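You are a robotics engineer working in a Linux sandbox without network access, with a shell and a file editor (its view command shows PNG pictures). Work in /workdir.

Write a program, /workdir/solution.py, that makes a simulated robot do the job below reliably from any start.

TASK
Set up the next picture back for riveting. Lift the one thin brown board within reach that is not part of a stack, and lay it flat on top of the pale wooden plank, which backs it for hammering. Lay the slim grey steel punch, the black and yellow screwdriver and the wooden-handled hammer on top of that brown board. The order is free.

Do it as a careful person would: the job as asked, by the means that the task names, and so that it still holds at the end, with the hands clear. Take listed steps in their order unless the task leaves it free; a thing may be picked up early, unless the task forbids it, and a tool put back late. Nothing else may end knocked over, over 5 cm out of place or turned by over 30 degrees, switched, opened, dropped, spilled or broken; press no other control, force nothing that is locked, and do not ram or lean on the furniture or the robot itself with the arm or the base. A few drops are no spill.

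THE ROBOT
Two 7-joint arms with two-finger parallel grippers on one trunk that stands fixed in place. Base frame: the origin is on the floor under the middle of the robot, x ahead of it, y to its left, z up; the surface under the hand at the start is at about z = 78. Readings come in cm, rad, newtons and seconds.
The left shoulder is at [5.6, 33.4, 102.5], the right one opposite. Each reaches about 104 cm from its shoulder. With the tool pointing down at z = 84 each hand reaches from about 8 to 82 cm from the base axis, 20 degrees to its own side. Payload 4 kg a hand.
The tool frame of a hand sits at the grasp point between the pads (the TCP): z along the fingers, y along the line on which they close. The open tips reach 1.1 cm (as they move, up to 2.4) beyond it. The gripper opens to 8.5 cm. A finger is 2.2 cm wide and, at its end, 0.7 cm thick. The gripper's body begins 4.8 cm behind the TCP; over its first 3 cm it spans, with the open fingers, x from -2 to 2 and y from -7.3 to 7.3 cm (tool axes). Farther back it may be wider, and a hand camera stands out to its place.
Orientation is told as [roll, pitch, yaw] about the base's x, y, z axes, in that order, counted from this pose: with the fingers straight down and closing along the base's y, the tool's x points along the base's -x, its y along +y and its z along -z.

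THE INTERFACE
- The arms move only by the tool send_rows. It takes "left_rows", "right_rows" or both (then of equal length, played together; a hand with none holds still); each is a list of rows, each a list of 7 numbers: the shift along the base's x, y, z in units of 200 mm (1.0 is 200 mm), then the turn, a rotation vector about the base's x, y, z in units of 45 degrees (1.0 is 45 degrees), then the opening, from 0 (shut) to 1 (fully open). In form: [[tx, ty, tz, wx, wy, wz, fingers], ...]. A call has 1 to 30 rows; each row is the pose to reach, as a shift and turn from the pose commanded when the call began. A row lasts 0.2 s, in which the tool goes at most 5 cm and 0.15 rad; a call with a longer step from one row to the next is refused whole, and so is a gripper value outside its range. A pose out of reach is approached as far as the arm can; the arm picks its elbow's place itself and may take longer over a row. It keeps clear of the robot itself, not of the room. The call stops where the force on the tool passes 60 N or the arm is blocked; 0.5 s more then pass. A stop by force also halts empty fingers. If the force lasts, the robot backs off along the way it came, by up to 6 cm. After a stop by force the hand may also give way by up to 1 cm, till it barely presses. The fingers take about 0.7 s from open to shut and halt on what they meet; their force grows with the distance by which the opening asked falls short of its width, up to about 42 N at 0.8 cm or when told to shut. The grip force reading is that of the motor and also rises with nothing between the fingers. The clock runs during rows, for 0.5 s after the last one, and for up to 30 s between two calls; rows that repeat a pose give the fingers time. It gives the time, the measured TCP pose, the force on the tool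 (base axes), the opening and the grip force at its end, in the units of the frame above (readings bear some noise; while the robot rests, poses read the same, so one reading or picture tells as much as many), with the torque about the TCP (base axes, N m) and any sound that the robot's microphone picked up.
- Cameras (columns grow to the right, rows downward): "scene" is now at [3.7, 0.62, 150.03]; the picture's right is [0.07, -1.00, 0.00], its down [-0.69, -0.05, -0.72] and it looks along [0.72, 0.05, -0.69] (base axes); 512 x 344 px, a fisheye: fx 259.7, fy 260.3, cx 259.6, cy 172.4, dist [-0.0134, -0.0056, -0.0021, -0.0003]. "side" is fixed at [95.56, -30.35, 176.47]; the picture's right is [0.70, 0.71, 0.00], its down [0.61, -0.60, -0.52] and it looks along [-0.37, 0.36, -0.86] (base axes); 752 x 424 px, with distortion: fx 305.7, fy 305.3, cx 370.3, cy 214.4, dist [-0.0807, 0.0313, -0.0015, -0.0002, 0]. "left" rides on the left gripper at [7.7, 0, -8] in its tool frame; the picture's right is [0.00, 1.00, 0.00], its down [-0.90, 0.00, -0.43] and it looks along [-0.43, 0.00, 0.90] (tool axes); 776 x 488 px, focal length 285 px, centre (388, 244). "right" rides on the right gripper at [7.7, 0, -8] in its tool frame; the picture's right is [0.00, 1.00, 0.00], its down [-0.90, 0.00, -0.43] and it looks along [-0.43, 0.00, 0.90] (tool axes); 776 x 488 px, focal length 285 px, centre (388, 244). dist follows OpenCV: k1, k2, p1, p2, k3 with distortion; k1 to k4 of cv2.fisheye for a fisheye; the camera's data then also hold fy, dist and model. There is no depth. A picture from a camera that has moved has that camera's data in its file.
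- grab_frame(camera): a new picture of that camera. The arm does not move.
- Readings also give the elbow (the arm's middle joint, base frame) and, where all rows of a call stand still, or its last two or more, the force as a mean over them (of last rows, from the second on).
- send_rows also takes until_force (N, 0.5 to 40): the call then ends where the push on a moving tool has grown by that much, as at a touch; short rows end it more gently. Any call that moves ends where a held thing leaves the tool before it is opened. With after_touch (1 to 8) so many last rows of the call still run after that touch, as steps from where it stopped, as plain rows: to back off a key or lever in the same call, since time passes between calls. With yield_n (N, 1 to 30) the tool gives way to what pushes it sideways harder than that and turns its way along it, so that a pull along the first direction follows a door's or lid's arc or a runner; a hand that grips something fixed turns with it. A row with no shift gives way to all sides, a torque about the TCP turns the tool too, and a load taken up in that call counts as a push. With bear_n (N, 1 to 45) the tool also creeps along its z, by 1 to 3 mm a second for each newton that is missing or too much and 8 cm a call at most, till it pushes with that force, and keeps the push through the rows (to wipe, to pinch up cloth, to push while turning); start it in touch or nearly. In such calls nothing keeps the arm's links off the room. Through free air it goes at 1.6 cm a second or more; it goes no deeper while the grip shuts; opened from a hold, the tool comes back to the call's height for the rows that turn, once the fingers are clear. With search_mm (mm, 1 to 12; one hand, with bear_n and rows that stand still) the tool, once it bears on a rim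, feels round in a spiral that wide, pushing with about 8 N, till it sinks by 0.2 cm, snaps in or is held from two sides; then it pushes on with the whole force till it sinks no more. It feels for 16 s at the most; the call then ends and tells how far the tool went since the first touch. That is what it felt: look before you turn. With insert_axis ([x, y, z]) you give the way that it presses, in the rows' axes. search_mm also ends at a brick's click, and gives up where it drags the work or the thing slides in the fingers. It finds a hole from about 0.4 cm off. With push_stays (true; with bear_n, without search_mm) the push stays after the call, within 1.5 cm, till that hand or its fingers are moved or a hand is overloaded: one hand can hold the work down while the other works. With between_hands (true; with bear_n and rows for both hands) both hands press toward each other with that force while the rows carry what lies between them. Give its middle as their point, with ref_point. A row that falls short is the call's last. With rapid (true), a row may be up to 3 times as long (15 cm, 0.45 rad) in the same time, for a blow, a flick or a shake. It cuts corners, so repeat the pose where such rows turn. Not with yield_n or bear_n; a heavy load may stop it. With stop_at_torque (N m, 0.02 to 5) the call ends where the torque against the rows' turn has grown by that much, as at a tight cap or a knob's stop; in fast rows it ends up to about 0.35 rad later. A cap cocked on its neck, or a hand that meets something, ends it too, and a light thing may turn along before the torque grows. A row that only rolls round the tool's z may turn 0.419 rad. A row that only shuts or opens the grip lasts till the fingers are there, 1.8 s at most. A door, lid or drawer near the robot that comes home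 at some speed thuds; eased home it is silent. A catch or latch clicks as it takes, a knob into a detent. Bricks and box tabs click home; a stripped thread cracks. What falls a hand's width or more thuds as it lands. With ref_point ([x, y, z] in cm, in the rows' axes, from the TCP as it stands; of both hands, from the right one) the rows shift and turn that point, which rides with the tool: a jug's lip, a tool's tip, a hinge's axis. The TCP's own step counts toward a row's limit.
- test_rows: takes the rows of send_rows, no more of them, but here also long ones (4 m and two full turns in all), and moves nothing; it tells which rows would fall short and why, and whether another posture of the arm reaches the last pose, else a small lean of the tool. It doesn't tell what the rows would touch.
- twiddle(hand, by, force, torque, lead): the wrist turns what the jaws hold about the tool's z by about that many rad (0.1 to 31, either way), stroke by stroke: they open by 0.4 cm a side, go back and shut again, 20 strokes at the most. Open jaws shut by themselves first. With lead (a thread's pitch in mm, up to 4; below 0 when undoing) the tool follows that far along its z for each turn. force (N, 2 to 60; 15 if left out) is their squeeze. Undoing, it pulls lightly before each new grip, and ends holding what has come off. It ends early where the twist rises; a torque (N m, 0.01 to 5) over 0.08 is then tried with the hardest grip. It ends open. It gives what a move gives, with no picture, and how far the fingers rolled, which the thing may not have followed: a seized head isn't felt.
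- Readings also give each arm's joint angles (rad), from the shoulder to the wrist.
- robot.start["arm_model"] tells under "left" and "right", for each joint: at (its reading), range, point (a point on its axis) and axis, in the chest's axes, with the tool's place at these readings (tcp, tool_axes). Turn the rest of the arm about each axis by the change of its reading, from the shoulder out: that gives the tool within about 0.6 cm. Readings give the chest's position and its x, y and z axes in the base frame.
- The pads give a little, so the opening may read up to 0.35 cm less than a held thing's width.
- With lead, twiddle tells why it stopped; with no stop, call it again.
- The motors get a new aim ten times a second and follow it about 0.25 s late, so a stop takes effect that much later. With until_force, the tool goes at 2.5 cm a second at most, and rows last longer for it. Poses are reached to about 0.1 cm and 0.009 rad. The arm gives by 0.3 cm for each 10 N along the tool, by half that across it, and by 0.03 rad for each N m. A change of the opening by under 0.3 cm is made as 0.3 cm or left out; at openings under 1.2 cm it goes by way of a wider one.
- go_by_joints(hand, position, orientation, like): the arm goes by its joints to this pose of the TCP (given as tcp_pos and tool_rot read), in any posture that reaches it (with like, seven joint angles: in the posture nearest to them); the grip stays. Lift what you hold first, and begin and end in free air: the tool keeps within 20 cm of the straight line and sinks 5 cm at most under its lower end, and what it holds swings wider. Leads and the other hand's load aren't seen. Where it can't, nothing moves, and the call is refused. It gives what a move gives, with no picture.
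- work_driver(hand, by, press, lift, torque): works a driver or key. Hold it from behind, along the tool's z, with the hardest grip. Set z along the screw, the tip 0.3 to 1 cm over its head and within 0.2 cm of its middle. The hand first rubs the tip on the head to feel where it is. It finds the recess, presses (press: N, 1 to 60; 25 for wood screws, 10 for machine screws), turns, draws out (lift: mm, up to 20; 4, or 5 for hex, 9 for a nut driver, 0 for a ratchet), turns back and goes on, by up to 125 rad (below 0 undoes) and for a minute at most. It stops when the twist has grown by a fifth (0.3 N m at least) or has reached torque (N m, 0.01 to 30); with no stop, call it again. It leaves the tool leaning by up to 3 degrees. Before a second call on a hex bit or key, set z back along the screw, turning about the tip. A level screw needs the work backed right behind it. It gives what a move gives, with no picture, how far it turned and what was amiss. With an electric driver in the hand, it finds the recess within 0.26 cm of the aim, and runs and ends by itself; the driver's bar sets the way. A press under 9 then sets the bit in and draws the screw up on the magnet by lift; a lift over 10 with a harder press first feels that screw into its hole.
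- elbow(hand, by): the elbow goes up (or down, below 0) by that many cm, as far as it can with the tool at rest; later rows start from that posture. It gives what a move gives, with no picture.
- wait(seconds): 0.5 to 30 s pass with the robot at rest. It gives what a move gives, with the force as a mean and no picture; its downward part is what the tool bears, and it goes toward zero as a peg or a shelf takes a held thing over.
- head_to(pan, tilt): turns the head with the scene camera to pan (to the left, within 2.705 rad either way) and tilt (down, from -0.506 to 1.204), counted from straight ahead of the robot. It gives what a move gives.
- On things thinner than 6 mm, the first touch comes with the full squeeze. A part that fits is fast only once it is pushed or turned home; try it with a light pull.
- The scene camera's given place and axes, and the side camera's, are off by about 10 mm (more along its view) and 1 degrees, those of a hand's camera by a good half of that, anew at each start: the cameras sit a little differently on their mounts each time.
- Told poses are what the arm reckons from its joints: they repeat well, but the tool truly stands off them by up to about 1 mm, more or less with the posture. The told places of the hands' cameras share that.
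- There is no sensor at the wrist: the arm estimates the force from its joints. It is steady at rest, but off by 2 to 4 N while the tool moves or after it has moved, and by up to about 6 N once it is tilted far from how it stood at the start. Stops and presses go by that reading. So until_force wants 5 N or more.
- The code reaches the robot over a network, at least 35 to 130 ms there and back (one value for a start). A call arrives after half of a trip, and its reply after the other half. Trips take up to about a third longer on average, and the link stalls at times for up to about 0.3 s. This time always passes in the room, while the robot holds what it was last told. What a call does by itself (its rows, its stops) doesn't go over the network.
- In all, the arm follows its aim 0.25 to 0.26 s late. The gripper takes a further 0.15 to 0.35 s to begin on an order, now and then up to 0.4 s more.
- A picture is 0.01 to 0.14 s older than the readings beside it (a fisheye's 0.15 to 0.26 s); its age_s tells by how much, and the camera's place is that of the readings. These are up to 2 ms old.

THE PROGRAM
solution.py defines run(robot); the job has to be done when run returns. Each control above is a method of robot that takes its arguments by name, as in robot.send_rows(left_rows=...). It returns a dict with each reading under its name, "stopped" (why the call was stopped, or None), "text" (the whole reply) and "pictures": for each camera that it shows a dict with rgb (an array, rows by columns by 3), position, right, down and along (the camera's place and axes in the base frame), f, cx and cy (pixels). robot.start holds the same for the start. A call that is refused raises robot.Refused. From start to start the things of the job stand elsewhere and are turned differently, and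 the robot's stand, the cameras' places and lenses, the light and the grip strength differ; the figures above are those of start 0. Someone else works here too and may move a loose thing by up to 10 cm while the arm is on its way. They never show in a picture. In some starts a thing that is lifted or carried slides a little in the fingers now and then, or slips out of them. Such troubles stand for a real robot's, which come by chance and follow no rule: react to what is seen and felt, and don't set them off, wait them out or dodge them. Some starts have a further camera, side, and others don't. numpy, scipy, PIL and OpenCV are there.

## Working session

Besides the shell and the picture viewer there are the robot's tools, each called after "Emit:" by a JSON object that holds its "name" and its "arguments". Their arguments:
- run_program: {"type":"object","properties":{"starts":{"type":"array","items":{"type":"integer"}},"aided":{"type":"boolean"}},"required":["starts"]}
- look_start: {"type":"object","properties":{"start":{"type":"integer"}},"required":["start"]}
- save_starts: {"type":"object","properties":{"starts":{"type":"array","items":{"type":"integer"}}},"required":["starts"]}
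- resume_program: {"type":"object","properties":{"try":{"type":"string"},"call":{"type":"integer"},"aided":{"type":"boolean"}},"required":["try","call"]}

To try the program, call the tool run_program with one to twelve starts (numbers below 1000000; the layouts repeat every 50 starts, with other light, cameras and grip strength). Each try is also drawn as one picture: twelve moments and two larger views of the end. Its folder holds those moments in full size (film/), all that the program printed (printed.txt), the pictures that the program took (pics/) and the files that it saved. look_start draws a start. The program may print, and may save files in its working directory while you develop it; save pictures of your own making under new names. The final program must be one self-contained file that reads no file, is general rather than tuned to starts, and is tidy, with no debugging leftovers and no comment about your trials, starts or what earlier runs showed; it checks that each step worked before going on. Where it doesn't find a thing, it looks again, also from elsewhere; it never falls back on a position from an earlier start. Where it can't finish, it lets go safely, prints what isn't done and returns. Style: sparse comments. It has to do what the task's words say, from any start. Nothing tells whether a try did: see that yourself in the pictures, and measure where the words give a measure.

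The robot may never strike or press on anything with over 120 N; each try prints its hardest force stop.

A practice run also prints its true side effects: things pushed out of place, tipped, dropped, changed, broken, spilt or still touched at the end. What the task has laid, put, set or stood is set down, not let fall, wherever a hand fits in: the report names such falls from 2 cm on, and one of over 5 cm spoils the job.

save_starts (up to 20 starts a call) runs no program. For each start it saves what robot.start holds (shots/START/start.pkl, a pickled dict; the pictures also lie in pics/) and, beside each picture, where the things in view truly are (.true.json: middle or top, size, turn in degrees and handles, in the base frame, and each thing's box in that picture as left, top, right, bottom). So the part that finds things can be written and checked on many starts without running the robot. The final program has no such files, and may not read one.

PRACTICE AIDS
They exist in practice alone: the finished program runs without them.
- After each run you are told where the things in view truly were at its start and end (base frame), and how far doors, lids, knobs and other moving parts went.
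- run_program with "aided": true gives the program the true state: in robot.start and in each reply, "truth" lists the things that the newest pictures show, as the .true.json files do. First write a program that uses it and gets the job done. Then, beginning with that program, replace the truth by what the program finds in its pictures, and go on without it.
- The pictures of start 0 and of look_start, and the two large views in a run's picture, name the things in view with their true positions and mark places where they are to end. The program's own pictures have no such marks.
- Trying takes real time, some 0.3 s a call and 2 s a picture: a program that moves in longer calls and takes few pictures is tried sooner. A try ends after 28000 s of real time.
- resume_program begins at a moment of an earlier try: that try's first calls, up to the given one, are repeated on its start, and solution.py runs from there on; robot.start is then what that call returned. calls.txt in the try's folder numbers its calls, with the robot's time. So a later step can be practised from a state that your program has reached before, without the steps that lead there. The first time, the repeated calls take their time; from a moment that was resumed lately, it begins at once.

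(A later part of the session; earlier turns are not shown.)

```bash
cd /workdir; mkdir -p dev; cat > dev/common.py <<'E'
import pickle, json, glob, numpy as np
def load(s):
    return pickle.load(open(f'/workdir/shots/{s}/start.pkl','rb'))
def truth(s):
    T={}
    for f in sorted(glob.glob(f'/workdir/shots/{s}/pics/*.true.json')):
        cam=f.split('_')[-1].split('.')[0]
        for t in json.load(open(f))['things']:
            d=T.setdefault(t['name'],dict(t,boxes={}))
            if 'box' in t: d['boxes'][cam]=t['box']
    return T
E
python3 - <<'E'
import sys; sys.path.insert(0,'dev')
from common import *
for n in ['work board','scrap plank','nail punch','screwdriver','hammer']:
    print(n)
    for s in range(40):
        t=truth(s).get(n)
        print(s, t and (t['centre'],t['size'],t['yaw'],t['tilt'],t['foot_top_z'],t.get('handles'),list(t['boxes'])))
names={}
for s in range(40):
    for n in truth(s): names[n]=names.get(n,0)+1
print(names)
E
```

```text
work board
0 ([72.0, 23.0, 87.4], [45.0, 22.2, 0.3], -90.0, 0, [87.3, 87.6], None, ['left', 'right', 'scene', 'side'])
1 ([72.0, 18.0, 87.4], [45.0, 22.2, 0.3], -90.0, 0, [87.3, 87.6], None, ['left', 'right', 'scene', 'side'])
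2 ([77.0, 23.0, 87.4], [45.0, 22.2, 0.3], -90.0, 0, [87.3, 87.6], None, ['left', 'right', 'scene', 'side'])
3 ([77.0, 23.0, 87.4], [45.0, 22.2, 0.3], -90.0, 0, [87.3, 87.6], None, ['left', 'right', 'scene', 'side'])
4 ([72.0, 18.0, 87.4], [45.0, 22.2, 0.3], -90.0, 0, [87.3, 87.6], None, ['left', 'right', 'scene', 'side'])
5 ([67.0, 18.0, 87.4], [45.0, 22.2, 0.3], -90.0, 0, [87.3, 87.6], None, ['left', 'right', 'scene', 'side'])
6 ([67.0, 23.0, 87.4], [45.0, 22.2, 0.3], -90.0, 0, [87.3, 87.6], None, ['left', 'right', 'scene', 'side'])
7 ([72.0, 23.0, 87.4], [45.0, 22.2, 0.3], -90.0, 0, [87.3, 87.6], None, ['left', 'right', 'scene', 'side'])
8 ([67.0, 23.0, 87.4], [45.0, 22.2, 0.3], -90.0, 0, [87.3, 87.6], None, ['left', 'right', 'scene', 'side'])
9 ([77.0, 23.0, 87.4], [45.0, 22.2, 0.3], -90.0, 0, [87.3, 87.6], None, ['left', 'right', 'scene', 'side'])
10 ([67.0, 23.0, 87.4], [45.0, 22.2, 0.3], -90.0, 0, [87.3, 87.6], None, ['left', 'right', 'scene', 'side'])
11 ([67.0, 23.0, 87.4], [45.0, 22.2, 0.3], -90.0, 0, [87.3, 87.6], None, ['left', 'right', 'scene', 'side'])
12 ([72.0, 23.0, 87.4], [45.0, 22.2, 0.3], -90.0, 0, [87.3, 87.6], None, ['left', 'right', 'scene', 'side'])
13 ([72.0, 23.0, 87.4], [45.0, 22.2, 0.3], -90.0, 0, [87.3, 87.6], None, ['left', 'right', 'scene', 'side'])
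14 ([72.0, 18.0, 87.4], [45.0, 22.2, 0.3], -90.0, 0, [87.3, 87.6], None, ['left', 'right', 'scene', 'side'])
15 ([67.0, 23.0, 87.4], [45.0, 22.2, 0.3], -90.0, 0, [87.3, 87.6], None, ['left', 'right', 'scene', 'side'])
16 ([77.0, 23.0, 87.4], [45.0, 22.2, 0.3], -90.0, 0, [87.3, 87.6], None, ['left', 'right', 'scene', 'side'])
17 ([67.0, 18.0, 87.4], [45.0, 22.2, 0.3], -90.0, 0, [87.3, 87.6], None, ['left', 'right', 'scene', 'side'])
18 ([72.0, 23.0, 87.4], [45.0, 22.2, 0.3], -90.0, 0, [87.3, 87.6], None, ['left', 'right', 'scene', 'side'])
19 ([72.0, 23.0, 87.4], [45.0, 22.2, 0.3], -90.0, 0, [87.3, 87.6], None, ['left', 'right', 'scene', 'side'])
20 ([77.0, 18.0, 87.4], [45.0, 22.2, 0.3], -90.0, 0, [87.3, 87.6], None, ['left', 'right', 'scene', 'side'])
21 ([72.0, 23.0, 87.4], [45.0, 22.2, 0.3], -90.0, 0, [87.3, 87.6], None, ['left', 'right', 'scene', 'side'])
22 ([67.0, 23.0, 87.4], [45.0, 22.2, 0.3], -90.0, 0, [87.3, 87.6], None, ['left', 'right', 'scene', 'side'])
23 ([72.0, 23.0, 87.4], [45.0, 22.2, 0.3], -90.0, 0, [87.3, 87.6], None, ['left', 'right', 'scene', 'side'])
24 ([67.0, 23.0, 87.4], [45.0, 22.2, 0.3], -90.0, 0, [87.3, 87.6], None, ['left', 'right', 'scene', 'side'])
25 ([72.0, 23.0, 87.4], [45.0, 22.2, 0.3], -90.0, 0, [87.3, 87.6], None, ['left', 'right', 'scene', 'side'])
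26 ([77.0, 23.0, 87.4], [45.0, 22.2, 0.3], -90.0, 0, [87.3, 87.6], None, ['left', 'right', 'scene', 'side'])
27 ([67.0, 23.0, 87.4], [45.0, 22.2, 0.3], -90.0, 0, [87.3, 87.6], None, ['left', 'right', 'scene', 'side'])
28 ([72.0, 23.0, 87.4], [45.0, 22.2, 0.3], -90.0, 0, [87.3, 87.6], None, ['left', 'right', 'scene', 'side'])
29 ([67.0, 23.0, 87.4], [45.0, 22.2, 0.3], -90.0, 0, [87.3, 87.6], None, ['left', 'right', 'scene', 'side'])
30 ([77.0, 18.0, 87.4], [45.0, 22.2, 0.3], -90.0, 0, [87.3, 87.6], None, ['left', 'right', 'scene', 'side'])
31 ([77.0, 18.0, 87.4], [45.0, 22.2, 0.3], -90.0, 0, [87.3, 87.6], None, ['left', 'right', 'scene', 'side'])
32 ([72.0, 23.0, 87.4], [45.0, 22.2, 0.3], -90.0, 0, [87.3, 87.6], None, ['left', 'right', 'scene', 'side'])
33 ([72.0, 23.0, 87.4], [45.0, 22.2, 0.3], -90.0, 0, [87.3, 87.6], None, ['left', 'right', 'scene', 'side'])
34 ([72.0, 23.0, 87.4], [45.0, 22.2, 0.3], -90.0, 0, [87.3, 87.6], None, ['left', 'right', 'scene', 'side'])
35 ([67.0, 23.0, 87.4], [45.0, 22.2, 0.3], -90.0, 0, [87.3, 87.6], None, ['left', 'right', 'scene', 'side'])
36 ([72.0, 23.0, 87.4], [45.0, 22.2, 0.3], -90.0, 0, [87.3, 87.6], None, ['left', 'right', 'scene', 'side'])
37 ([72.0, 23.0, 87.4], [45.0, 22.2, 0.3], -90.0, 0, [87.3, 87.6], None, ['left', 'right', 'scene', 'side'])
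38 ([72.0, 23.0, 87.4], [45.0, 22.2, 0.3], -90.0, 0, [87.3, 87.6], None, ['left', 'right', 'scene', 'side'])
39 ([72.0, 23.0, 87.4], [45.0, 22.2, 0.3], -90.0, 0, [87.3, 87.6], None, ['left', 'right', 'scene', 'side'])
scrap plank
0 ([45.1, 11.8, 78.6], [30.0, 20.0, 1.2], -9.0, 0, [78.0, 79.2], None, ['left', 'right', 'scene', 'side'])
1 ([40.8, 15.4, 78.6], [30.0, 20.0, 1.2], 63.0, 0, [78.0, 79.2], None, ['left', 'right', 'scene', 'side'])
2 ([48.7, 28.6, 78.6], [30.0, 20.0, 1.2], -108.0, 0, [78.0, 79.2], None, ['left', 'right', 'scene', 'side'])
3 ([51.7, 32.3, 78.6], [30.0, 20.0, 1.2], 87.0, 0, [78.0, 79.2], None, ['left', 'right', 'scene', 'side'])
4 ([41.9, 14.5, 78.6], [30.0, 20.0, 1.2], 97.0, 0, [78.0, 79.2], None, ['left', 'right', 'scene', 'side'])
5 ([38.7, 16.6, 78.6], [30.0, 20.0, 1.2], 73.0, 0, [78.0, 79.2], None, ['left', 'right', 'scene', 'side'])
6 ([37.9, 16.7, 78.6], [30.0, 20.0, 1.2], -1.0, 0, [78.0, 79.2], None, ['left', 'right', 'scene', 'side'])
7 ([41.7, 43.4, 78.6], [30.0, 20.0, 1.2], 99.0, 0, [78.0, 79.2], None, ['left', 'right', 'scene', 'side'])
8 ([40.2, 18.0, 78.6], [30.0, 20.0, 1.2], 151.0, 0, [78.0, 79.2], None, ['left', 'right', 'scene', 'side'])
9 ([50.0, 16.2, 78.6], [30.0, 20.0, 1.2], 167.0, 0, [78.0, 79.2], None, ['left', 'right', 'scene', 'side'])
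10 ([38.9, 8.0, 78.6], [30.0, 20.0, 1.2], 111.0, 0, [78.0, 79.2], None, ['left', 'right', 'scene', 'side'])
11 ([40.0, 6.8, 78.6], [30.0, 20.0, 1.2], 115.0, 0, [78.0, 79.2], None, ['left', 'right', 'scene', 'side'])
12 ([39.1, 19.3, 78.6], [30.0, 20.0, 1.2], -89.0, 0, [78.0, 79.2], None, ['left', 'right', 'scene', 'side'])
13 ([41.7, 29.7, 78.6], [30.0, 20.0, 1.2], -69.0, 0, [78.0, 79.2], None, ['left', 'right', 'scene', 'side'])
14 ([43.8, 21.4, 78.6], [30.0, 20.0, 1.2], 17.0, 0, [78.0, 79.2], None, ['left', 'right', 'scene', 'side'])
15 ([36.1, 35.3, 78.6], [30.0, 20.0, 1.2], 76.0, 0, [78.0, 79.2], None, ['left', 'right', 'scene', 'side'])
16 ([47.0, 21.1, 78.6], [30.0, 20.0, 1.2], 127.0, 0, [78.0, 79.2], None, ['left', 'right', 'scene', 'side'])
17 ([34.7, 28.0, 78.6], [30.0, 20.0, 1.2], 98.0, 0, [78.0, 79.2], None, ['left', 'right', 'scene', 'side'])
18 ([45.4, 25.7, 78.6], [30.0, 20.0, 1.2], 83.0, 0, [78.0, 79.2], None, ['left', 'right', 'scene', 'side'])
19 ([41.1, 33.9, 78.6], [30.0, 20.0, 1.2], 162.0, 0, [78.0, 79.2], None, ['left', 'right', 'scene', 'side'])
20 ([50.5, -3.4, 78.6], [30.0, 20.0, 1.2], -23.0, 0, [78.0, 79.2], None, ['left', 'right', 'scene', 'side'])
21 ([46.3, 21.6, 78.6], [30.0, 20.0, 1.2], -16.0, 0, [78.0, 79.2], None, ['left', 'right', 'scene', 'side'])
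22 ([38.5, 25.5, 78.6], [30.0, 20.0, 1.2], -44.0, 0, [78.0, 79.2], None, ['left', 'right', 'scene', 'side'])
23 ([44.1, 22.5, 78.6], [30.0, 20.0, 1.2], -2.0, 0, [78.0, 79.2], None, ['left', 'right', 'scene', 'side'])
24 ([35.0, 37.6, 78.6], [30.0, 20.0, 1.2], -65.0, 0, [78.0, 79.2], None, ['left', 'right', 'scene', 'side'])
25 ([41.9, 22.6, 78.6], [30.0, 20.0, 1.2], -94.0, 0, [78.0, 79.2], None, ['left', 'right', 'scene', 'side'])
26 ([47.4, 10.5, 78.6], [30.0, 20.0, 1.2], -80.0, 0, [78.0, 79.2], None, ['left', 'right', 'scene', 'side'])
27 ([40.0, 15.9, 78.6], [30.0, 20.0, 1.2], -95.0, 0, [78.0, 79.2], None, ['left', 'right', 'scene', 'side'])
28 ([43.0, 31.5, 78.6], [30.0, 20.0, 1.2], 175.0, 0, [78.0, 79.2], None, ['left', 'right', 'scene', 'side'])
29 ([38.1, 21.5, 78.6], [30.0, 20.0, 1.2], -90.0, 0, [78.0, 79.2], None, ['left', 'right', 'scene', 'side'])
30 ([51.6, 27.6, 78.6], [30.0, 20.0, 1.2], -32.0, 0, [78.0, 79.2], None, ['left', 'right', 'scene', 'side'])
31 ([48.8, 29.8, 78.6], [30.0, 20.0, 1.2], 21.0, 0, [78.0, 79.2], None, ['left', 'right', 'scene', 'side'])
32 ([39.5, 24.3, 78.6], [30.0, 20.0, 1.2], -180.0, 0, [78.0, 79.2], None, ['left', 'right', 'scene', 'side'])
33 ([39.8, 6.6, 78.6], [30.0, 20.0, 1.2], -66.0, 0, [78.0, 79.2], None, ['left', 'right', 'scene', 'side'])
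34 ([44.1, 25.3, 78.6], [30.0, 20.0, 1.2], -93.0, 0, [78.0, 79.2], None, ['left', 'right', 'scene', 'side'])
35 ([34.8, 36.3, 78.6], [30.0, 20.0, 1.2], -76.0, 0, [78.0, 79.2], None, ['left', 'right', 'scene', 'side'])
36 ([47.1, 31.3, 78.6], [30.0, 20.0, 1.2], -101.0, 0, [78.0, 79.2], None, ['left', 'right', 'scene', 'side'])
37 ([43.5, 37.5, 78.6], [30.0, 20.0, 1.2], -179.0, 0, [78.0, 79.2], None, ['left', 'right', 'scene', 'side'])
38 ([46.0, 30.6, 78.6], [30.0, 20.0, 1.2], -127.0, 0, [78.0, 79.2], None, ['left', 'right', 'scene', 'side'])
39 ([36.6, 43.0, 78.6], [30.0, 20.0, 1.2], -91.0, 0, [78.0, 79.2], None, ['left', 'scene', 'side'])
nail punch
0 ([36.6, -4.6, 78.5], [9.0, 0.9, 0.9], -24.0, 6, [78.0, 79.0], None, ['right', 'scene', 'side'])
1 ([50.3, -44.6, 78.5], [9.0, 0.9, 0.9], 12.0, 6, [78.0, 79.0], None, ['right', 'scene', 'side'])
2 ([60.1, -37.0, 78.5], [9.0, 0.9, 0.9], 137.0, 6, [78.0, 79.0], None, ['right', 'scene', 'side'])
3 ([42.5, -9.3, 78.5], [9.0, 0.9, 0.9], 131.0, 6, [78.0, 79.0], None, ['left', 'right', 'scene', 'side'])
4 ([47.0, -51.4, 78.5], [9.0, 0.9, 0.9], -151.0, 6, [78.0, 79.0], None, ['right', 'scene', 'side'])
5 ([33.4, -43.9, 78.5], [9.0, 0.9, 0.9], 63.0, 6, [78.0, 79.0], None, ['right', 'scene', 'side'])
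6 ([60.2, -28.2, 78.5], [9.0, 0.9, 0.9], 119.0, 6, [78.0, 79.0], None, ['left', 'right', 'scene', 'side'])
7 ([42.3, -41.9, 78.5], [9.0, 0.9, 0.9], -129.0, 6, [78.0, 79.0], None, ['right', 'scene', 'side'])
8 ([31.1, -8.5, 78.5], [9.0, 0.9, 0.9], -35.0, 6, [78.0, 79.0], None, ['left', 'right', 'scene', 'side'])
9 ([40.9, -36.1, 78.5], [9.0, 0.9, 0.9], -111.0, 6, [78.0, 79.0], None, ['right', 'scene', 'side'])
10 ([57.2, -33.2, 78.5], [9.0, 0.9, 0.9], 77.0, 6, [78.0, 79.0], None, ['left', 'right', 'scene', 'side'])
11 ([32.9, -33.4, 78.5], [9.0, 0.9, 0.9], -172.0, 6, [78.0, 79.0], None, ['left', 'right', 'scene', 'side'])
12 ([65.7, -10.0, 78.5], [9.0, 0.9, 0.9], 16.0, 6, [78.0, 79.0], None, ['left', 'right', 'side'])
13 ([61.1, -10.7, 78.5], [9.0, 0.9, 0.9], -25.0, 6, [78.0, 79.0], None, ['right', 'scene', 'side'])
14 ([42.5, -7.5, 78.5], [9.0, 0.9, 0.9], 162.0, 6, [78.0, 79.0], None, ['right', 'scene', 'side'])
15 ([50.9, -40.8, 78.5], [9.0, 0.9, 0.9], -74.0, 6, [78.0, 79.0], None, ['right', 'scene', 'side'])
16 ([65.1, -36.5, 78.5], [9.0, 0.9, 0.9], -145.0, 6, [78.0, 79.0], None, ['left', 'right', 'scene', 'side'])
17 ([39.8, -32.1, 78.5], [9.0, 0.9, 0.9], -130.0, 6, [78.0, 79.0], None, ['left', 'right', 'scene', 'side'])
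18 ([69.0, -24.4, 78.5], [9.0, 0.9, 0.9], -79.0, 6, [78.0, 79.0], None, ['left', 'right', 'scene', 'side'])
19 ([36.4, -10.2, 78.5], [9.0, 0.9, 0.9], 35.0, 6, [78.0, 79.0], None, ['left', 'right', 'scene', 'side'])
20 ([38.4, -27.9, 78.5], [9.0, 0.9, 0.9], 17.0, 6, [78.0, 79.0], None, ['right', 'scene', 'side'])
21 ([58.3, -41.3, 78.5], [9.0, 0.9, 0.9], -114.0, 6, [78.0, 79.0], None, ['left', 'right', 'scene', 'side'])
22 ([54.2, -43.7, 78.5], [9.0, 0.9, 0.9], 52.0, 6, [78.0, 79.0], None, ['right', 'scene', 'side'])
23 ([59.6, -42.9, 78.5], [9.0, 0.9, 0.9], 15.0, 6, [78.0, 79.0], None, ['right', 'scene', 'side'])
24 ([46.1, -18.9, 78.5], [9.0, 0.9, 0.9], -97.0, 6, [78.0, 79.0], None, ['left', 'right', 'scene', 'side'])
25 ([42.1, -23.2, 78.5], [9.0, 0.9, 0.9], 49.0, 6, [78.0, 79.0], None, ['left', 'right', 'scene', 'side'])
26 ([41.8, -23.6, 78.5], [9.0, 0.9, 0.9], -32.0, 6, [78.0, 79.0], None, ['right', 'scene', 'side'])
27 ([36.9, -18.1, 78.5], [9.0, 0.9, 0.9], -85.0, 6, [78.0, 79.0], None, ['left', 'right', 'scene', 'side'])
28 ([39.8, 0.0, 78.5], [9.0, 0.9, 0.9], 160.0, 6, [78.0, 79.0], None, ['left', 'right', 'scene', 'side'])
29 ([44.4, -19.8, 78.5], [9.0, 0.9, 0.9], -112.0, 6, [78.0, 79.0], None, ['left', 'right', 'scene', 'side'])
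30 ([64.6, -23.3, 78.5], [9.0, 0.9, 0.9], 13.0, 6, [78.0, 79.0], None, ['left', 'right', 'scene', 'side'])
31 ([48.6, -32.7, 78.5], [9.0, 0.9, 0.9], -24.0, 6, [78.0, 79.0], None, ['right', 'scene', 'side'])
32 ([34.6, -23.9, 78.5], [9.0, 0.9, 0.9], 178.0, 6, [78.0, 79.0], None, ['right', 'scene', 'side'])
33 ([60.6, -17.4, 78.5], [9.0, 0.9, 0.9], 70.0, 6, [78.0, 79.0], None, ['left', 'right', 'scene', 'side'])
34 ([32.6, -24.5, 78.5], [9.0, 0.9, 0.9], 103.0, 6, [78.0, 79.0], None, ['right', 'scene', 'side'])
35 ([27.2, -18.4, 78.5], [9.0, 0.9, 0.9], -51.0, 6, [78.0, 79.0], None, ['right', 'scene', 'side'])
36 ([58.2, -39.8, 78.5], [9.0, 0.9, 0.9], 177.0, 6, [78.0, 79.0], None, ['right', 'scene', 'side'])
37 ([42.3, -7.4, 78.5], [9.0, 0.9, 0.9], -37.0, 6, [78.0, 79.0], None, ['left', 'right', 'scene', 'side'])
38 ([33.8, -14.1, 78.5], [9.0, 0.9, 0.9], 89.0, 6, [78.0, 79.0], None, ['right', 'scene', 'side'])
39 ([40.0, -44.2, 78.5], [9.0, 0.9, 0.9], -94.0, 6, [78.0, 79.0], None, ['right', 'scene', 'side'])
screwdriver
0 ([96.5, -7.0, 78.9], [18.8, 1.7, 1.7], 71.0, 1, [77.9, 79.9], [[94.4, -13.0, 78.8]], ['right', 'scene', 'side'])
1 ([100.9, -11.2, 78.9], [18.8, 1.7, 1.7], 28.0, 1, [77.9, 79.9], [[95.2, -14.1, 78.8]], ['left', 'right', 'scene', 'side'])
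2 ([97.1, -11.7, 78.9], [18.8, 1.7, 1.7], 96.0, 1, [77.9, 79.9], [[97.8, -18.0, 78.8]], ['right', 'side'])
3 ([91.0, 0.2, 78.9], [18.8, 1.7, 1.7], 67.0, 1, [77.9, 79.9], [[88.6, -5.7, 78.8]], ['right', 'scene', 'side'])
4 ([99.4, -4.7, 78.9], [18.8, 1.7, 1.7], 12.0, 1, [77.9, 79.9], [[93.1, -6.0, 78.8]], ['left', 'right', 'scene', 'side'])
5 ([88.0, -12.1, 78.9], [18.8, 1.7, 1.7], 153.0, 1, [77.9, 79.9], [[93.7, -15.0, 78.8]], ['left', 'right', 'scene', 'side'])
6 ([99.1, -4.6, 78.9], [18.8, 1.7, 1.7], 53.0, 1, [77.9, 79.9], [[95.2, -9.6, 78.8]], ['left', 'right', 'scene', 'side'])
7 ([93.7, -11.2, 78.9], [18.8, 1.7, 1.7], -66.0, 1, [77.9, 79.9], [[91.0, -5.3, 78.8]], ['right', 'scene', 'side'])
8 ([76.3, -10.9, 78.9], [18.8, 1.7, 1.7], 138.0, 1, [77.9, 79.9], [[81.1, -15.2, 78.8]], ['left', 'right', 'scene', 'side'])
9 ([105.8, -21.1, 78.9], [18.8, 1.7, 1.7], 17.0, 1, [77.9, 79.9], [[99.7, -22.9, 78.8]], ['right', 'side'])
10 ([90.5, -17.7, 78.9], [18.8, 1.7, 1.7], 103.0, 1, [77.9, 79.9], [[91.9, -24.0, 78.8]], ['left', 'right', 'side'])
11 ([48.8, -28.8, 78.9], [18.8, 1.7, 1.7], 144.0, 1, [77.9, 79.9], [[54.0, -32.6, 78.8]], ['left', 'right', 'scene', 'side'])
12 ([91.1, -18.7, 78.9], [18.8, 1.7, 1.7], 65.0, 1, [77.9, 79.9], [[88.4, -24.5, 78.8]], ['left', 'right', 'side'])
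13 ([57.1, -24.0, 78.9], [18.8, 1.7, 1.7], 132.0, 1, [77.9, 79.9], [[61.4, -28.7, 78.8]], ['right', 'scene', 'side'])
14 ([95.4, -19.1, 78.9], [18.8, 1.7, 1.7], 2.0, 1, [77.9, 79.9], [[89.0, -19.4, 78.8]], ['left', 'right', 'scene', 'side'])
15 ([87.2, -1.3, 78.9], [18.8, 1.7, 1.7], 8.0, 1, [77.9, 79.9], [[80.9, -2.2, 78.8]], ['right', 'scene', 'side'])
16 ([105.6, -17.7, 78.9], [18.8, 1.7, 1.7], -53.0, 1, [77.9, 79.9], [[101.8, -12.6, 78.8]], ['right', 'side'])
17 ([92.6, -12.2, 78.9], [18.8, 1.7, 1.7], 105.0, 1, [77.9, 79.9], [[94.3, -18.3, 78.8]], ['left', 'right', 'scene', 'side'])
18 ([94.2, -3.7, 78.9], [18.8, 1.7, 1.7], 61.0, 1, [77.9, 79.9], [[91.1, -9.3, 78.8]], ['left', 'right', 'scene', 'side'])
19 ([97.0, -21.4, 78.9], [18.8, 1.7, 1.7], 40.0, 1, [77.9, 79.9], [[92.1, -25.5, 78.8]], ['left', 'right', 'side'])
20 ([64.9, -37.4, 78.9], [18.8, 1.7, 1.7], -128.0, 1, [77.9, 79.9], [[68.8, -32.4, 78.8]], ['right', 'scene', 'side'])
21 ([97.5, -1.2, 78.9], [18.8, 1.7, 1.7], 84.0, 1, [77.9, 79.9], [[96.9, -7.5, 78.8]], ['left', 'right', 'scene', 'side'])
22 ([78.0, -18.9, 78.9], [18.8, 1.7, 1.7], 175.0, 1, [77.9, 79.9], [[84.4, -19.5, 78.8]], ['left', 'right', 'scene', 'side'])
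23 ([95.9, -13.3, 78.9], [18.8, 1.7, 1.7], -48.0, 1, [77.9, 79.9], [[91.6, -8.5, 78.8]], ['right', 'scene', 'side'])
24 ([86.3, -21.2, 78.9], [18.8, 1.7, 1.7], 141.0, 1, [77.9, 79.9], [[91.3, -25.2, 78.8]], ['left', 'right', 'side'])
25 ([102.6, -2.4, 78.9], [18.8, 1.7, 1.7], 35.0, 1, [77.9, 79.9], [[97.4, -6.0, 78.8]], ['left', 'right', 'scene', 'side'])
26 ([104.9, 0.0, 78.9], [18.8, 1.7, 1.7], 0.0, 1, [77.9, 79.9], [[98.5, -0.1, 78.8]], ['left', 'right', 'scene', 'side'])
27 ([67.1, -6.5, 78.9], [18.8, 1.7, 1.7], -11.0, 1, [77.9, 79.9], [[60.8, -5.3, 78.8]], ['left', 'right', 'scene', 'side'])
28 ([61.9, -34.4, 78.9], [18.8, 1.7, 1.7], -47.0, 1, [77.9, 79.9], [[57.6, -29.7, 78.8]], ['right', 'scene', 'side'])
29 ([80.8, -14.5, 78.9], [18.8, 1.7, 1.7], -70.0, 1, [77.9, 79.9], [[78.5, -8.5, 78.8]], ['left', 'right', 'side'])
30 ([96.6, -0.1, 78.9], [18.8, 1.7, 1.7], 29.0, 1, [77.9, 79.9], [[91.0, -3.3, 78.8]], ['right', 'side'])
31 ([87.6, -17.5, 78.9], [18.8, 1.7, 1.7], 113.0, 1, [77.9, 79.9], [[90.1, -23.4, 78.8]], ['right', 'side'])
32 ([63.2, -31.1, 78.9], [18.8, 1.7, 1.7], 166.0, 1, [77.9, 79.9], [[69.4, -32.6, 78.8]], ['left', 'right', 'scene', 'side'])
33 ([74.3, -19.9, 78.9], [18.8, 1.7, 1.7], 51.0, 1, [77.9, 79.9], [[70.4, -24.9, 78.8]], ['left', 'right', 'scene', 'side'])
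34 ([98.3, -12.8, 78.9], [18.8, 1.7, 1.7], -54.0, 1, [77.9, 79.9], [[94.5, -7.6, 78.8]], ['right', 'scene', 'side'])
35 ([89.1, -5.8, 78.9], [18.8, 1.7, 1.7], -5.0, 1, [77.9, 79.9], [[82.8, -5.3, 78.8]], ['right', 'scene', 'side'])
36 ([94.4, 2.9, 78.9], [18.8, 1.7, 1.7], 21.0, 1, [77.9, 79.9], [[88.4, 0.6, 78.8]], ['right', 'side'])
37 ([101.1, -13.1, 78.9], [18.8, 1.7, 1.7], 54.0, 1, [77.9, 79.9], [[97.3, -18.3, 78.8]], ['left', 'right', 'side'])
38 ([85.0, -5.9, 78.9], [18.8, 1.7, 1.7], 89.0, 1, [77.9, 79.9], [[84.9, -12.3, 78.8]], ['right', 'scene', 'side'])
39 ([99.1, -2.9, 78.9], [18.8, 1.7, 1.7], 87.0, 1, [77.9, 79.9], [[98.7, -9.3, 78.8]], ['left', 'right', 'scene', 'side'])
hammer
0 ([57.2, -15.7, 79.2], [23.4, 8.4, 2.4], 109.0, 2, [77.8, 80.5], [[55.8, -11.4, 79.1]], ['left', 'right', 'scene', 'side'])
1 ([74.3, -17.6, 79.2], [23.4, 8.4, 2.4], 36.0, 2, [77.8, 80.5], [[78.0, -15.1, 79.1]], ['left', 'right', 'scene', 'side'])
2 ([74.4, -13.5, 79.2], [23.4, 8.4, 2.4], -129.0, 2, [77.8, 80.5], [[71.4, -16.9, 79.1]], ['left', 'right', 'scene', 'side'])
3 ([66.9, -8.8, 79.2], [23.4, 8.4, 2.4], 76.0, 2, [77.8, 80.5], [[68.2, -4.4, 79.1]], ['left', 'right', 'scene', 'side'])
4 ([62.6, -21.5, 79.2], [23.4, 8.4, 2.4], 157.0, 2, [77.8, 80.5], [[58.5, -19.5, 79.1]], ['left', 'right', 'scene', 'side'])
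5 ([55.2, -37.9, 79.2], [23.4, 8.4, 2.4], -157.0, 2, [77.8, 80.5], [[51.0, -39.5, 79.1]], ['left', 'right', 'scene', 'side'])
6 ([56.6, -13.5, 79.2], [23.4, 8.4, 2.4], 174.0, 2, [77.8, 80.5], [[52.2, -12.8, 79.1]], ['left', 'right', 'scene', 'side'])
7 ([53.5, -1.4, 79.2], [23.4, 8.4, 2.4], 155.0, 2, [77.8, 80.5], [[49.5, 0.6, 79.1]], ['left', 'right', 'scene', 'side'])
8 ([52.0, -15.2, 79.2], [23.4, 8.4, 2.4], 155.0, 2, [77.8, 80.5], [[48.0, -13.2, 79.1]], ['left', 'right', 'scene', 'side'])
9 ([70.4, -13.9, 79.2], [23.4, 8.4, 2.4], 136.0, 2, [77.8, 80.5], [[67.3, -10.6, 79.1]], ['right', 'scene', 'side'])
10 ([76.9, -2.0, 79.2], [23.4, 8.4, 2.4], 72.0, 2, [77.8, 80.5], [[78.5, 2.2, 79.1]], ['left', 'right', 'scene', 'side'])
11 ([87.8, -4.4, 79.2], [23.4, 8.4, 2.4], 130.0, 2, [77.8, 80.5], [[85.1, -0.8, 79.1]], ['left', 'right', 'scene', 'side'])
12 ([71.6, -19.6, 79.2], [23.4, 8.4, 2.4], -173.0, 2, [77.8, 80.5], [[67.1, -19.9, 79.1]], ['left', 'right', 'scene', 'side'])
13 ([90.3, 0.8, 79.2], [23.4, 8.4, 2.4], -15.0, 2, [77.8, 80.5], [[94.6, -0.5, 79.1]], ['right', 'scene', 'side'])
14 ([75.7, 4.8, 79.2], [23.4, 8.4, 2.4], -173.0, 2, [77.8, 80.5], [[71.2, 4.4, 79.1]], ['left', 'right', 'scene', 'side'])
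15 ([68.6, -17.0, 79.2], [23.4, 8.4, 2.4], -145.0, 2, [77.8, 80.5], [[64.8, -19.5, 79.1]], ['left', 'right', 'scene', 'side'])
16 ([61.8, -8.0, 79.2], [23.4, 8.4, 2.4], -175.0, 2, [77.8, 80.5], [[57.3, -8.2, 79.1]], ['left', 'right', 'scene', 'side'])
17 ([61.3, -28.1, 79.2], [23.4, 8.4, 2.4], -97.0, 2, [77.8, 80.5], [[60.7, -32.5, 79.1]], ['left', 'right', 'scene', 'side'])
18 ([74.5, 10.3, 79.2], [23.4, 8.4, 2.4], -4.0, 2, [77.8, 80.5], [[79.0, 9.9, 79.1]], ['left', 'right', 'scene', 'side'])
19 ([85.8, 3.3, 79.2], [23.4, 8.4, 2.4], 83.0, 2, [77.8, 80.5], [[86.5, 7.8, 79.1]], ['right', 'scene', 'side'])
20 ([95.1, -6.0, 79.2], [23.4, 8.4, 2.4], 168.0, 2, [77.8, 80.5], [[90.7, -4.9, 79.1]], ['right', 'scene', 'side'])
21 ([54.5, -8.4, 79.2], [23.4, 8.4, 2.4], -163.0, 2, [77.8, 80.5], [[50.1, -9.5, 79.1]], ['left', 'right', 'scene', 'side'])
22 ([91.9, -9.3, 79.2], [23.4, 8.4, 2.4], -8.0, 2, [77.8, 80.5], [[96.4, -10.0, 79.1]], ['right', 'scene', 'side'])
23 ([64.8, -14.4, 79.2], [23.4, 8.4, 2.4], -46.0, 2, [77.8, 80.5], [[67.8, -17.7, 79.1]], ['left', 'right', 'scene', 'side'])
24 ([76.3, -0.1, 79.2], [23.4, 8.4, 2.4], -88.0, 2, [77.8, 80.5], [[76.3, -4.6, 79.1]], ['left', 'right', 'scene', 'side'])
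25 ([50.2, -0.9, 79.2], [23.4, 8.4, 2.4], 171.0, 2, [77.8, 80.5], [[45.8, 0.0, 79.1]], ['left', 'right', 'scene', 'side'])
26 ([68.1, -23.9, 79.2], [23.4, 8.4, 2.4], -134.0, 2, [77.8, 80.5], [[64.8, -27.1, 79.1]], ['left', 'right', 'scene', 'side'])
27 ([58.5, -36.3, 79.2], [23.4, 8.4, 2.4], -103.0, 2, [77.8, 80.5], [[57.3, -40.6, 79.1]], ['left', 'right', 'scene', 'side'])
28 ([62.9, -12.4, 79.2], [23.4, 8.4, 2.4], -160.0, 2, [77.8, 80.5], [[58.6, -13.8, 79.1]], ['left', 'right', 'scene', 'side'])
29 ([63.4, -22.8, 79.2], [23.4, 8.4, 2.4], -99.0, 2, [77.8, 80.5], [[62.5, -27.2, 79.1]], ['left', 'right', 'scene', 'side'])
30 ([65.3, -4.2, 79.2], [23.4, 8.4, 2.4], 98.0, 2, [77.8, 80.5], [[64.9, 0.3, 79.1]], ['left', 'right', 'scene', 'side'])
31 ([67.3, -26.9, 79.2], [23.4, 8.4, 2.4], -172.0, 2, [77.8, 80.5], [[62.8, -27.3, 79.1]], ['right', 'scene', 'side'])
32 ([83.2, 2.7, 79.2], [23.4, 8.4, 2.4], 78.0, 2, [77.8, 80.5], [[84.3, 7.1, 79.1]], ['right', 'scene', 'side'])
33 ([86.3, -1.2, 79.2], [23.4, 8.4, 2.4], 18.0, 2, [77.8, 80.5], [[90.6, 0.0, 79.1]], ['right', 'scene', 'side'])
34 ([82.6, -7.8, 79.2], [23.4, 8.4, 2.4], -71.0, 2, [77.8, 80.5], [[83.9, -12.1, 79.1]], ['left', 'right', 'scene', 'side'])
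35 ([94.1, -18.0, 79.2], [23.4, 8.4, 2.4], 3.0, 2, [77.8, 80.5], [[98.6, -17.9, 79.1]], ['left', 'right', 'scene', 'side'])
36 ([76.0, -16.1, 79.2], [23.4, 8.4, 2.4], -158.0, 2, [77.8, 80.5], [[71.7, -17.6, 79.1]], ['right', 'scene', 'side'])
37 ([58.5, -36.0, 79.2], [23.4, 8.4, 2.4], -95.0, 2, [77.8, 80.5], [[57.9, -40.4, 79.1]], ['left', 'right', 'scene', 'side'])
38 ([63.3, -15.8, 79.2], [23.4, 8.4, 2.4], 85.0, 2, [77.8, 80.5], [[63.9, -11.3, 79.1]], ['left', 'right', 'scene', 'side'])
39 ([62.8, -11.0, 79.2], [23.4, 8.4, 2.4], 97.0, 2, [77.8, 80.5], [[62.5, -6.5, 79.1]], ['left', 'right', 'scene', 'side'])
{'work board': 40, 'scrap plank': 40, 'nail punch': 40, 'screwdriver': 40, 'hammer': 40, 'paint brush': 8, 'picture hanger': 27, 'glue bottle': 7, 'ink pad': 20, 'hand cleaner tub': 28, 'picture hanger ring': 8, 'tile shard': 6, 'mortar lump': 3, 'mortar crumb': 4, 'rubber stamp': 3, 'wooden caddy': 1, 'sanding block': 1}
```

```bash
cd /workdir; python3 - <<'E'
import sys; sys.path.insert(0,'dev')
from common import *
import cv2
for s in range(40):
    d=load(s)
    print(s,d['left_tcp_pos'],d['left_tool_rot'],d['right_tcp_pos'],d['right_tool_rot'],d['chest position'],d['head pan, tilt'],list(d['pictures']),d['pictures']['scene']['position'],d['pictures']['scene']['f'],d['pictures']['left']['f'],d['pictures']['scene']['rgb'].shape)
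for k in range(0,40,12):
    ims=[]
    for s in range(k,k+12):
        if s<40:
            im=load(s)['pictures']['scene']['rgb'].copy(); cv2.putText(im,str(s),(40,30),0,0.8,(255,255,0),2)
        else: im=np.zeros((344,512,3),np.uint8)
        ims.append(im)
    M=np.vstack([np.hstack(ims[i:i+3]) for i in range(0,12,3)])
    cv2.imwrite(f'dev/scene_{k}.png',M[...,::-1])
E
```

```text
0 [28.15, 59.98, 106.82] [0.0, 0.0, 0.0] [44.45, -11.86, 105.0] [0.0, -0.002, 0.0] [0.01, -0.01, 102.48] [0.068, 0.763] ['scene', 'right', 'left', 'side'] [  3.7    0.62 150.03] 259.7 285.0 (344, 512, 3)
1 [40.4, 21.95, 109.08] [-0.002, -0.002, 0.002] [41.32, -20.17, 109.34] [0.002, -0.002, 0.0] [-0.0, 0.01, 102.48] [-0.307, 0.878] ['scene', 'right', 'left', 'side'] [  2.63  -2.61 148.99] 259.7 285.0 (344, 512, 3)
2 [45.12, 30.3, 106.61] [0.0, -0.002, 0.0] [44.23, -12.69, 112.87] [0.0, 0.0, -0.002] [0.01, -0.0, 102.47] [0.237, 0.986] ['scene', 'right', 'left', 'side'] [  2.06   1.86 148.09] 259.7 285.0 (344, 512, 3)
3 [46.79, 27.67, 104.14] [0.002, 0.0, 0.0] [44.6, -11.3, 111.59] [0.0, 0.002, -0.002] [-0.0, -0.0, 102.48] [0.178, 0.705] ['scene', 'right', 'left', 'side'] [  4.21   1.78 150.26] 259.7 285.0 (344, 512, 3)
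4 [40.4, 22.03, 111.47] [-0.002, -0.002, 0.002] [48.62, -24.29, 104.54] [0.0, -0.002, -0.002] [-0.01, 0.01, 102.48] [-0.328, 1.196] ['scene', 'right', 'left', 'side'] [  0.26  -1.99 146.63] 259.7 285.0 (344, 512, 3)
5 [41.65, 19.34, 110.85] [0.002, -0.002, -0.002] [47.59, -26.29, 105.18] [0.002, -0.001, 0.0] [0.0, 0.01, 102.48] [-0.328, 0.969] ['scene', 'right', 'left', 'side'] [  1.98  -2.59 148.23] 259.7 285.0 (344, 512, 3)
6 [47.18, 26.87, 104.83] [0.0, -0.002, 0.0] [51.73, -16.35, 102.67] [0.0, 0.0, 0.005] [0.01, -0.01, 102.46] [0.394, 0.721] ['scene', 'right', 'left', 'side'] [  3.21   3.68 150.41] 259.7 285.0 (344, 512, 3)
7 [50.74, 36.89, 102.09] [0.0, -0.001, 0.0] [51.88, -16.07, 101.97] [0.003, -0.002, 0.002] [0.0, 0.0, 102.47] [0.115, 0.731] ['scene', 'right', 'left', 'side'] [  3.82   1.09 150.31] 259.7 285.0 (344, 512, 3)
8 [48.76, 23.99, 105.32] [0.0, 0.0, 0.0] [44.77, -10.52, 111.36] [0.0, -0.002, 0.0] [-0.01, -0.02, 102.49] [0.328, 1.094] ['scene', 'right', 'left', 'side'] [  1.06   2.27 147.29] 259.7 285.0 (344, 512, 3)
9 [38.49, 67.38, 104.63] [0.0, 0.0, -0.002] [44.54, -11.36, 112.91] [0.0, 0.0, 0.0] [0.02, -0.0, 102.49] [-0.18, 0.637] ['scene', 'right', 'left', 'side'] [  4.18  -1.78 151.23] 259.7 285.0 (344, 512, 3)
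10 [48.71, 24.05, 106.49] [0.0, 0.0, 0.0] [51.76, -16.52, 104.26] [-0.002, 0.002, 0.0] [0.01, 0.01, 102.49] [0.079, 0.846] ['scene', 'right', 'left', 'side'] [  3.21   0.68 149.26] 259.7 285.0 (344, 512, 3)
11 [41.31, 20.2, 112.85] [-0.002, 0.0, 0.0] [43.69, -14.54, 110.89] [0.0, -0.002, 0.0] [0.0, 0.0, 102.48] [-0.164, 0.866] ['scene', 'right', 'left', 'side'] [  2.99  -1.43 149.09] 259.7 285.0 (344, 512, 3)
12 [45.33, 29.94, 102.45] [0.002, 0.0, -0.002] [51.61, -16.91, 104.1] [0.0, 0.0, 0.0] [-0.0, -0.01, 102.48] [-0.042, 1.028] ['scene', 'right', 'left', 'side'] [  1.96  -0.33 147.77] 259.7 285.0 (344, 512, 3)
13 [26.91, 60.69, 108.36] [0.0, 0.0, 0.0] [44.97, -9.41, 110.3] [0.0, -0.002, 0.002] [0.0, -0.01, 102.48] [0.576, 0.838] ['scene', 'right', 'left', 'side'] [  1.85   4.84 149.34] 259.7 285.0 (344, 512, 3)
14 [52.42, 35.47, 102.77] [0.0, 0.0, 0.0] [50.83, -19.24, 102.64] [0.002, 0.0, -0.002] [0.01, 0.01, 102.48] [0.262, 1.075] ['scene', 'right', 'left', 'side'] [  1.36   1.86 147.43] 259.7 285.0 (344, 512, 3)
15 [53.76, 37.29, 102.34] [-0.001, 0.0, -0.002] [44.74, -10.65, 109.48] [0.0, 0.0, 0.0] [-0.01, 0.01, 102.48] [0.278, 1.201] ['scene', 'right', 'left', 'side'] [  0.31   1.68 146.59] 259.7 285.0 (344, 512, 3)
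16 [45.47, 29.77, 110.38] [0.0, -0.002, 0.0] [44.8, -10.59, 111.53] [0.002, 0.0, -0.003] [-0.01, -0.01, 102.47] [0.468, 1.18] ['scene', 'right', 'left', 'side'] [5.0000e-02 2.8400e+00 1.4672e+02] 259.7 285.0 (344, 512, 3)
17 [42.49, 17.54, 112.8] [0.0, 0.0, 0.0] [42.45, -17.75, 110.21] [0.002, -0.002, -0.002] [0.01, 0.0, 102.47] [-0.314, 1.119] ['scene', 'right', 'left', 'side'] [  0.89  -2.12 147.11] 259.7 285.0 (344, 512, 3)
18 [45.81, 29.2, 107.08] [0.0, 0.0, 0.0] [43.54, -14.79, 110.97] [0.0, 0.0, -0.002] [0.0, 0.01, 102.48] [0.4, 0.955] ['scene', 'right', 'left', 'side'] [  1.87   3.17 148.35] 259.7 285.0 (344, 512, 3)
19 [48.45, 24.65, 105.54] [-0.002, 0.0, 0.002] [44.63, -11.17, 107.68] [0.0, 0.0, -0.002] [0.0, -0.02, 102.48] [0.311, 0.763] ['scene', 'right', 'left', 'side'] [  3.28   2.86 150.04] 259.7 285.0 (344, 512, 3)
20 [31.13, 57.04, 109.44] [0.0, 0.002, 0.0] [41.31, -20.17, 111.25] [0.0, 0.0, 0.0] [0.01, 0.0, 102.47] [-0.169, 1.176] ['scene', 'right', 'left', 'side'] [  0.65  -1.07 146.74] 259.7 285.0 (344, 512, 3)
21 [40.37, 22.01, 112.31] [0.0, 0.0, 0.0] [44.9, -9.86, 108.67] [0.0, 0.0, -0.002] [0.0, 0.01, 102.47] [0.229, 1.103] ['scene', 'right', 'left', 'side'] [  1.18   1.58 147.22] 259.7 285.0 (344, 512, 3)
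22 [29.15, 59.1, 110.68] [0.0, 0.0, -0.002] [49.76, -21.88, 103.26] [0.0, -0.002, -0.002] [-0.0, 0.01, 102.48] [0.293, 1.011] ['scene', 'right', 'left', 'side'] [  1.78   2.23 147.91] 259.7 285.0 (344, 512, 3)
23 [48.77, 23.97, 104.16] [0.0, 0.0, 0.0] [43.45, -15.04, 107.67] [0.0, -0.001, 0.0] [0.01, -0.0, 102.47] [0.182, 0.805] ['scene', 'right', 'left', 'side'] [  3.34   1.63 149.64] 259.7 285.0 (344, 512, 3)
24 [46.29, 28.47, 109.3] [-0.002, 0.0, 0.0] [44.96, -9.66, 109.78] [0.0, 0.0, 0.0] [-0.02, -0.01, 102.47] [0.616, 0.707] ['scene', 'right', 'left', 'side'] [  2.25   5.55 150.56] 259.7 285.0 (344, 512, 3)
25 [43.14, 33.04, 111.75] [0.0, -0.002, 0.0] [44.89, -10.03, 110.96] [0.0, 0.0, 0.0] [-0.0, 0.0, 102.47] [-0.065, 0.607] ['scene', 'right', 'left', 'side'] [  4.43  -0.65 151.53] 259.7 285.0 (344, 512, 3)
26 [48.22, 25.05, 104.45] [0.0, 0.0, 0.0] [51.94, -15.99, 103.47] [0.0, 0.0, 0.0] [0.01, 0.0, 102.5] [-0.101, 1.058] ['scene', 'right', 'left', 'side'] [  1.7   -0.74 147.56] 259.7 285.0 (344, 512, 3)
27 [39.5, 23.52, 110.05] [0.0, -0.002, 0.0] [52.2, -15.0, 102.12] [0.002, -0.002, 0.0] [-0.01, 0.0, 102.46] [-0.091, 1.197] ['scene', 'right', 'left', 'side'] [  0.53  -0.56 146.6 ] 259.7 285.0 (344, 512, 3)
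28 [46.48, 28.2, 105.58] [0.0, 0.0, 0.0] [44.03, -13.28, 107.89] [0.002, -0.002, 0.0] [-0.01, -0.01, 102.47] [0.415, 1.012] ['scene', 'right', 'left', 'side'] [  1.43   3.1  147.89] 259.7 285.0 (344, 512, 3)
29 [44.42, 31.36, 108.15] [0.0, -0.003, 0.0] [45.21, -8.53, 103.15] [0.0, 0.0, 0.0] [0.01, 0.02, 102.48] [0.23, 0.81] ['scene', 'right', 'left', 'side'] [  3.22   2.06 149.59] 259.7 285.0 (344, 512, 3)
30 [40.79, 21.13, 111.91] [0.0, -0.002, 0.002] [44.66, -10.97, 109.91] [0.0, 0.0, 0.0] [-0.01, -0.01, 102.5] [0.415, 0.752] ['scene', 'right', 'left', 'side'] [  2.98   3.78 150.12] 259.7 285.0 (344, 512, 3)
31 [39.03, 66.86, 102.92] [0.0, 0.0, 0.0] [43.09, -16.05, 110.72] [0.0, 0.0, 0.0] [-0.0, -0.02, 102.47] [0.157, 0.85] ['scene', 'right', 'left', 'side'] [  3.11   1.37 149.24] 259.7 285.0 (344, 512, 3)
32 [47.93, 25.57, 106.92] [0.0, 0.0, 0.0] [44.88, -10.02, 103.92] [0.0, 0.0, 0.0] [-0.0, 0.0, 102.48] [0.007, 0.679] ['scene', 'right', 'left', 'side'] [4.1500e+00 6.0000e-02 1.5083e+02] 259.7 285.0 (344, 512, 3)
33 [47.36, 26.55, 102.56] [0.0, 0.002, 0.0] [43.6, -14.54, 107.0] [0.0, 0.0, 0.0] [0.02, -0.01, 102.49] [0.501, 1.201] ['scene', 'right', 'left', 'side'] [ -0.22   2.95 146.59] 259.7 285.0 (344, 512, 3)
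34 [47.36, 26.69, 105.43] [0.0, 0.0, 0.0] [44.49, -11.93, 105.36] [0.0, 0.0, 0.0] [0.01, -0.01, 102.48] [0.358, 1.164] ['scene', 'right', 'left', 'side'] [  0.45   2.26 146.82] 259.7 285.0 (344, 512, 3)
35 [46.94, 27.29, 106.96] [0.002, 0.0, 0.0] [45.01, -9.44, 112.08] [0.0, 0.0, 0.0] [0.0, -0.02, 102.48] [-0.099, 1.058] ['scene', 'right', 'left', 'side'] [  1.7   -0.72 147.56] 259.7 285.0 (344, 512, 3)
36 [35.93, 69.64, 103.63] [0.0, 0.0, 0.002] [43.25, -15.6, 108.46] [0.0, 0.0, -0.001] [-0.0, -0.0, 102.48] [0.096, 1.201] ['scene', 'right', 'left', 'side'] [  0.51   0.59 146.59] 259.7 285.0 (344, 512, 3)
37 [48.15, 25.23, 102.0] [0.0, -0.002, 0.0] [45.02, -9.37, 103.08] [0.0, 0.0, 0.0] [0.02, -0.02, 102.48] [0.112, 0.942] ['scene', 'right', 'left', 'side'] [  2.54   0.91 148.44] 259.7 285.0 (344, 512, 3)
38 [27.29, 60.27, 108.25] [0.0, 0.002, 0.0] [44.42, -11.79, 104.97] [0.0, 0.002, 0.002] [-0.01, -0.01, 102.48] [0.25, 1.201] ['scene', 'right', 'left', 'side'] [  0.78   1.62 145.47] 259.7 285.0 (344, 512, 3)
39 [47.13, 27.04, 104.17] [0.0, -0.002, 0.0] [51.54, -17.25, 102.17] [0.0, 0.0, 0.0] [-0.01, 0.01, 102.47] [0.225, 0.735] ['scene', 'right', 'left', 'side'] [  3.64   2.12 150.28] 259.7 285.0 (344, 512, 3)
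```

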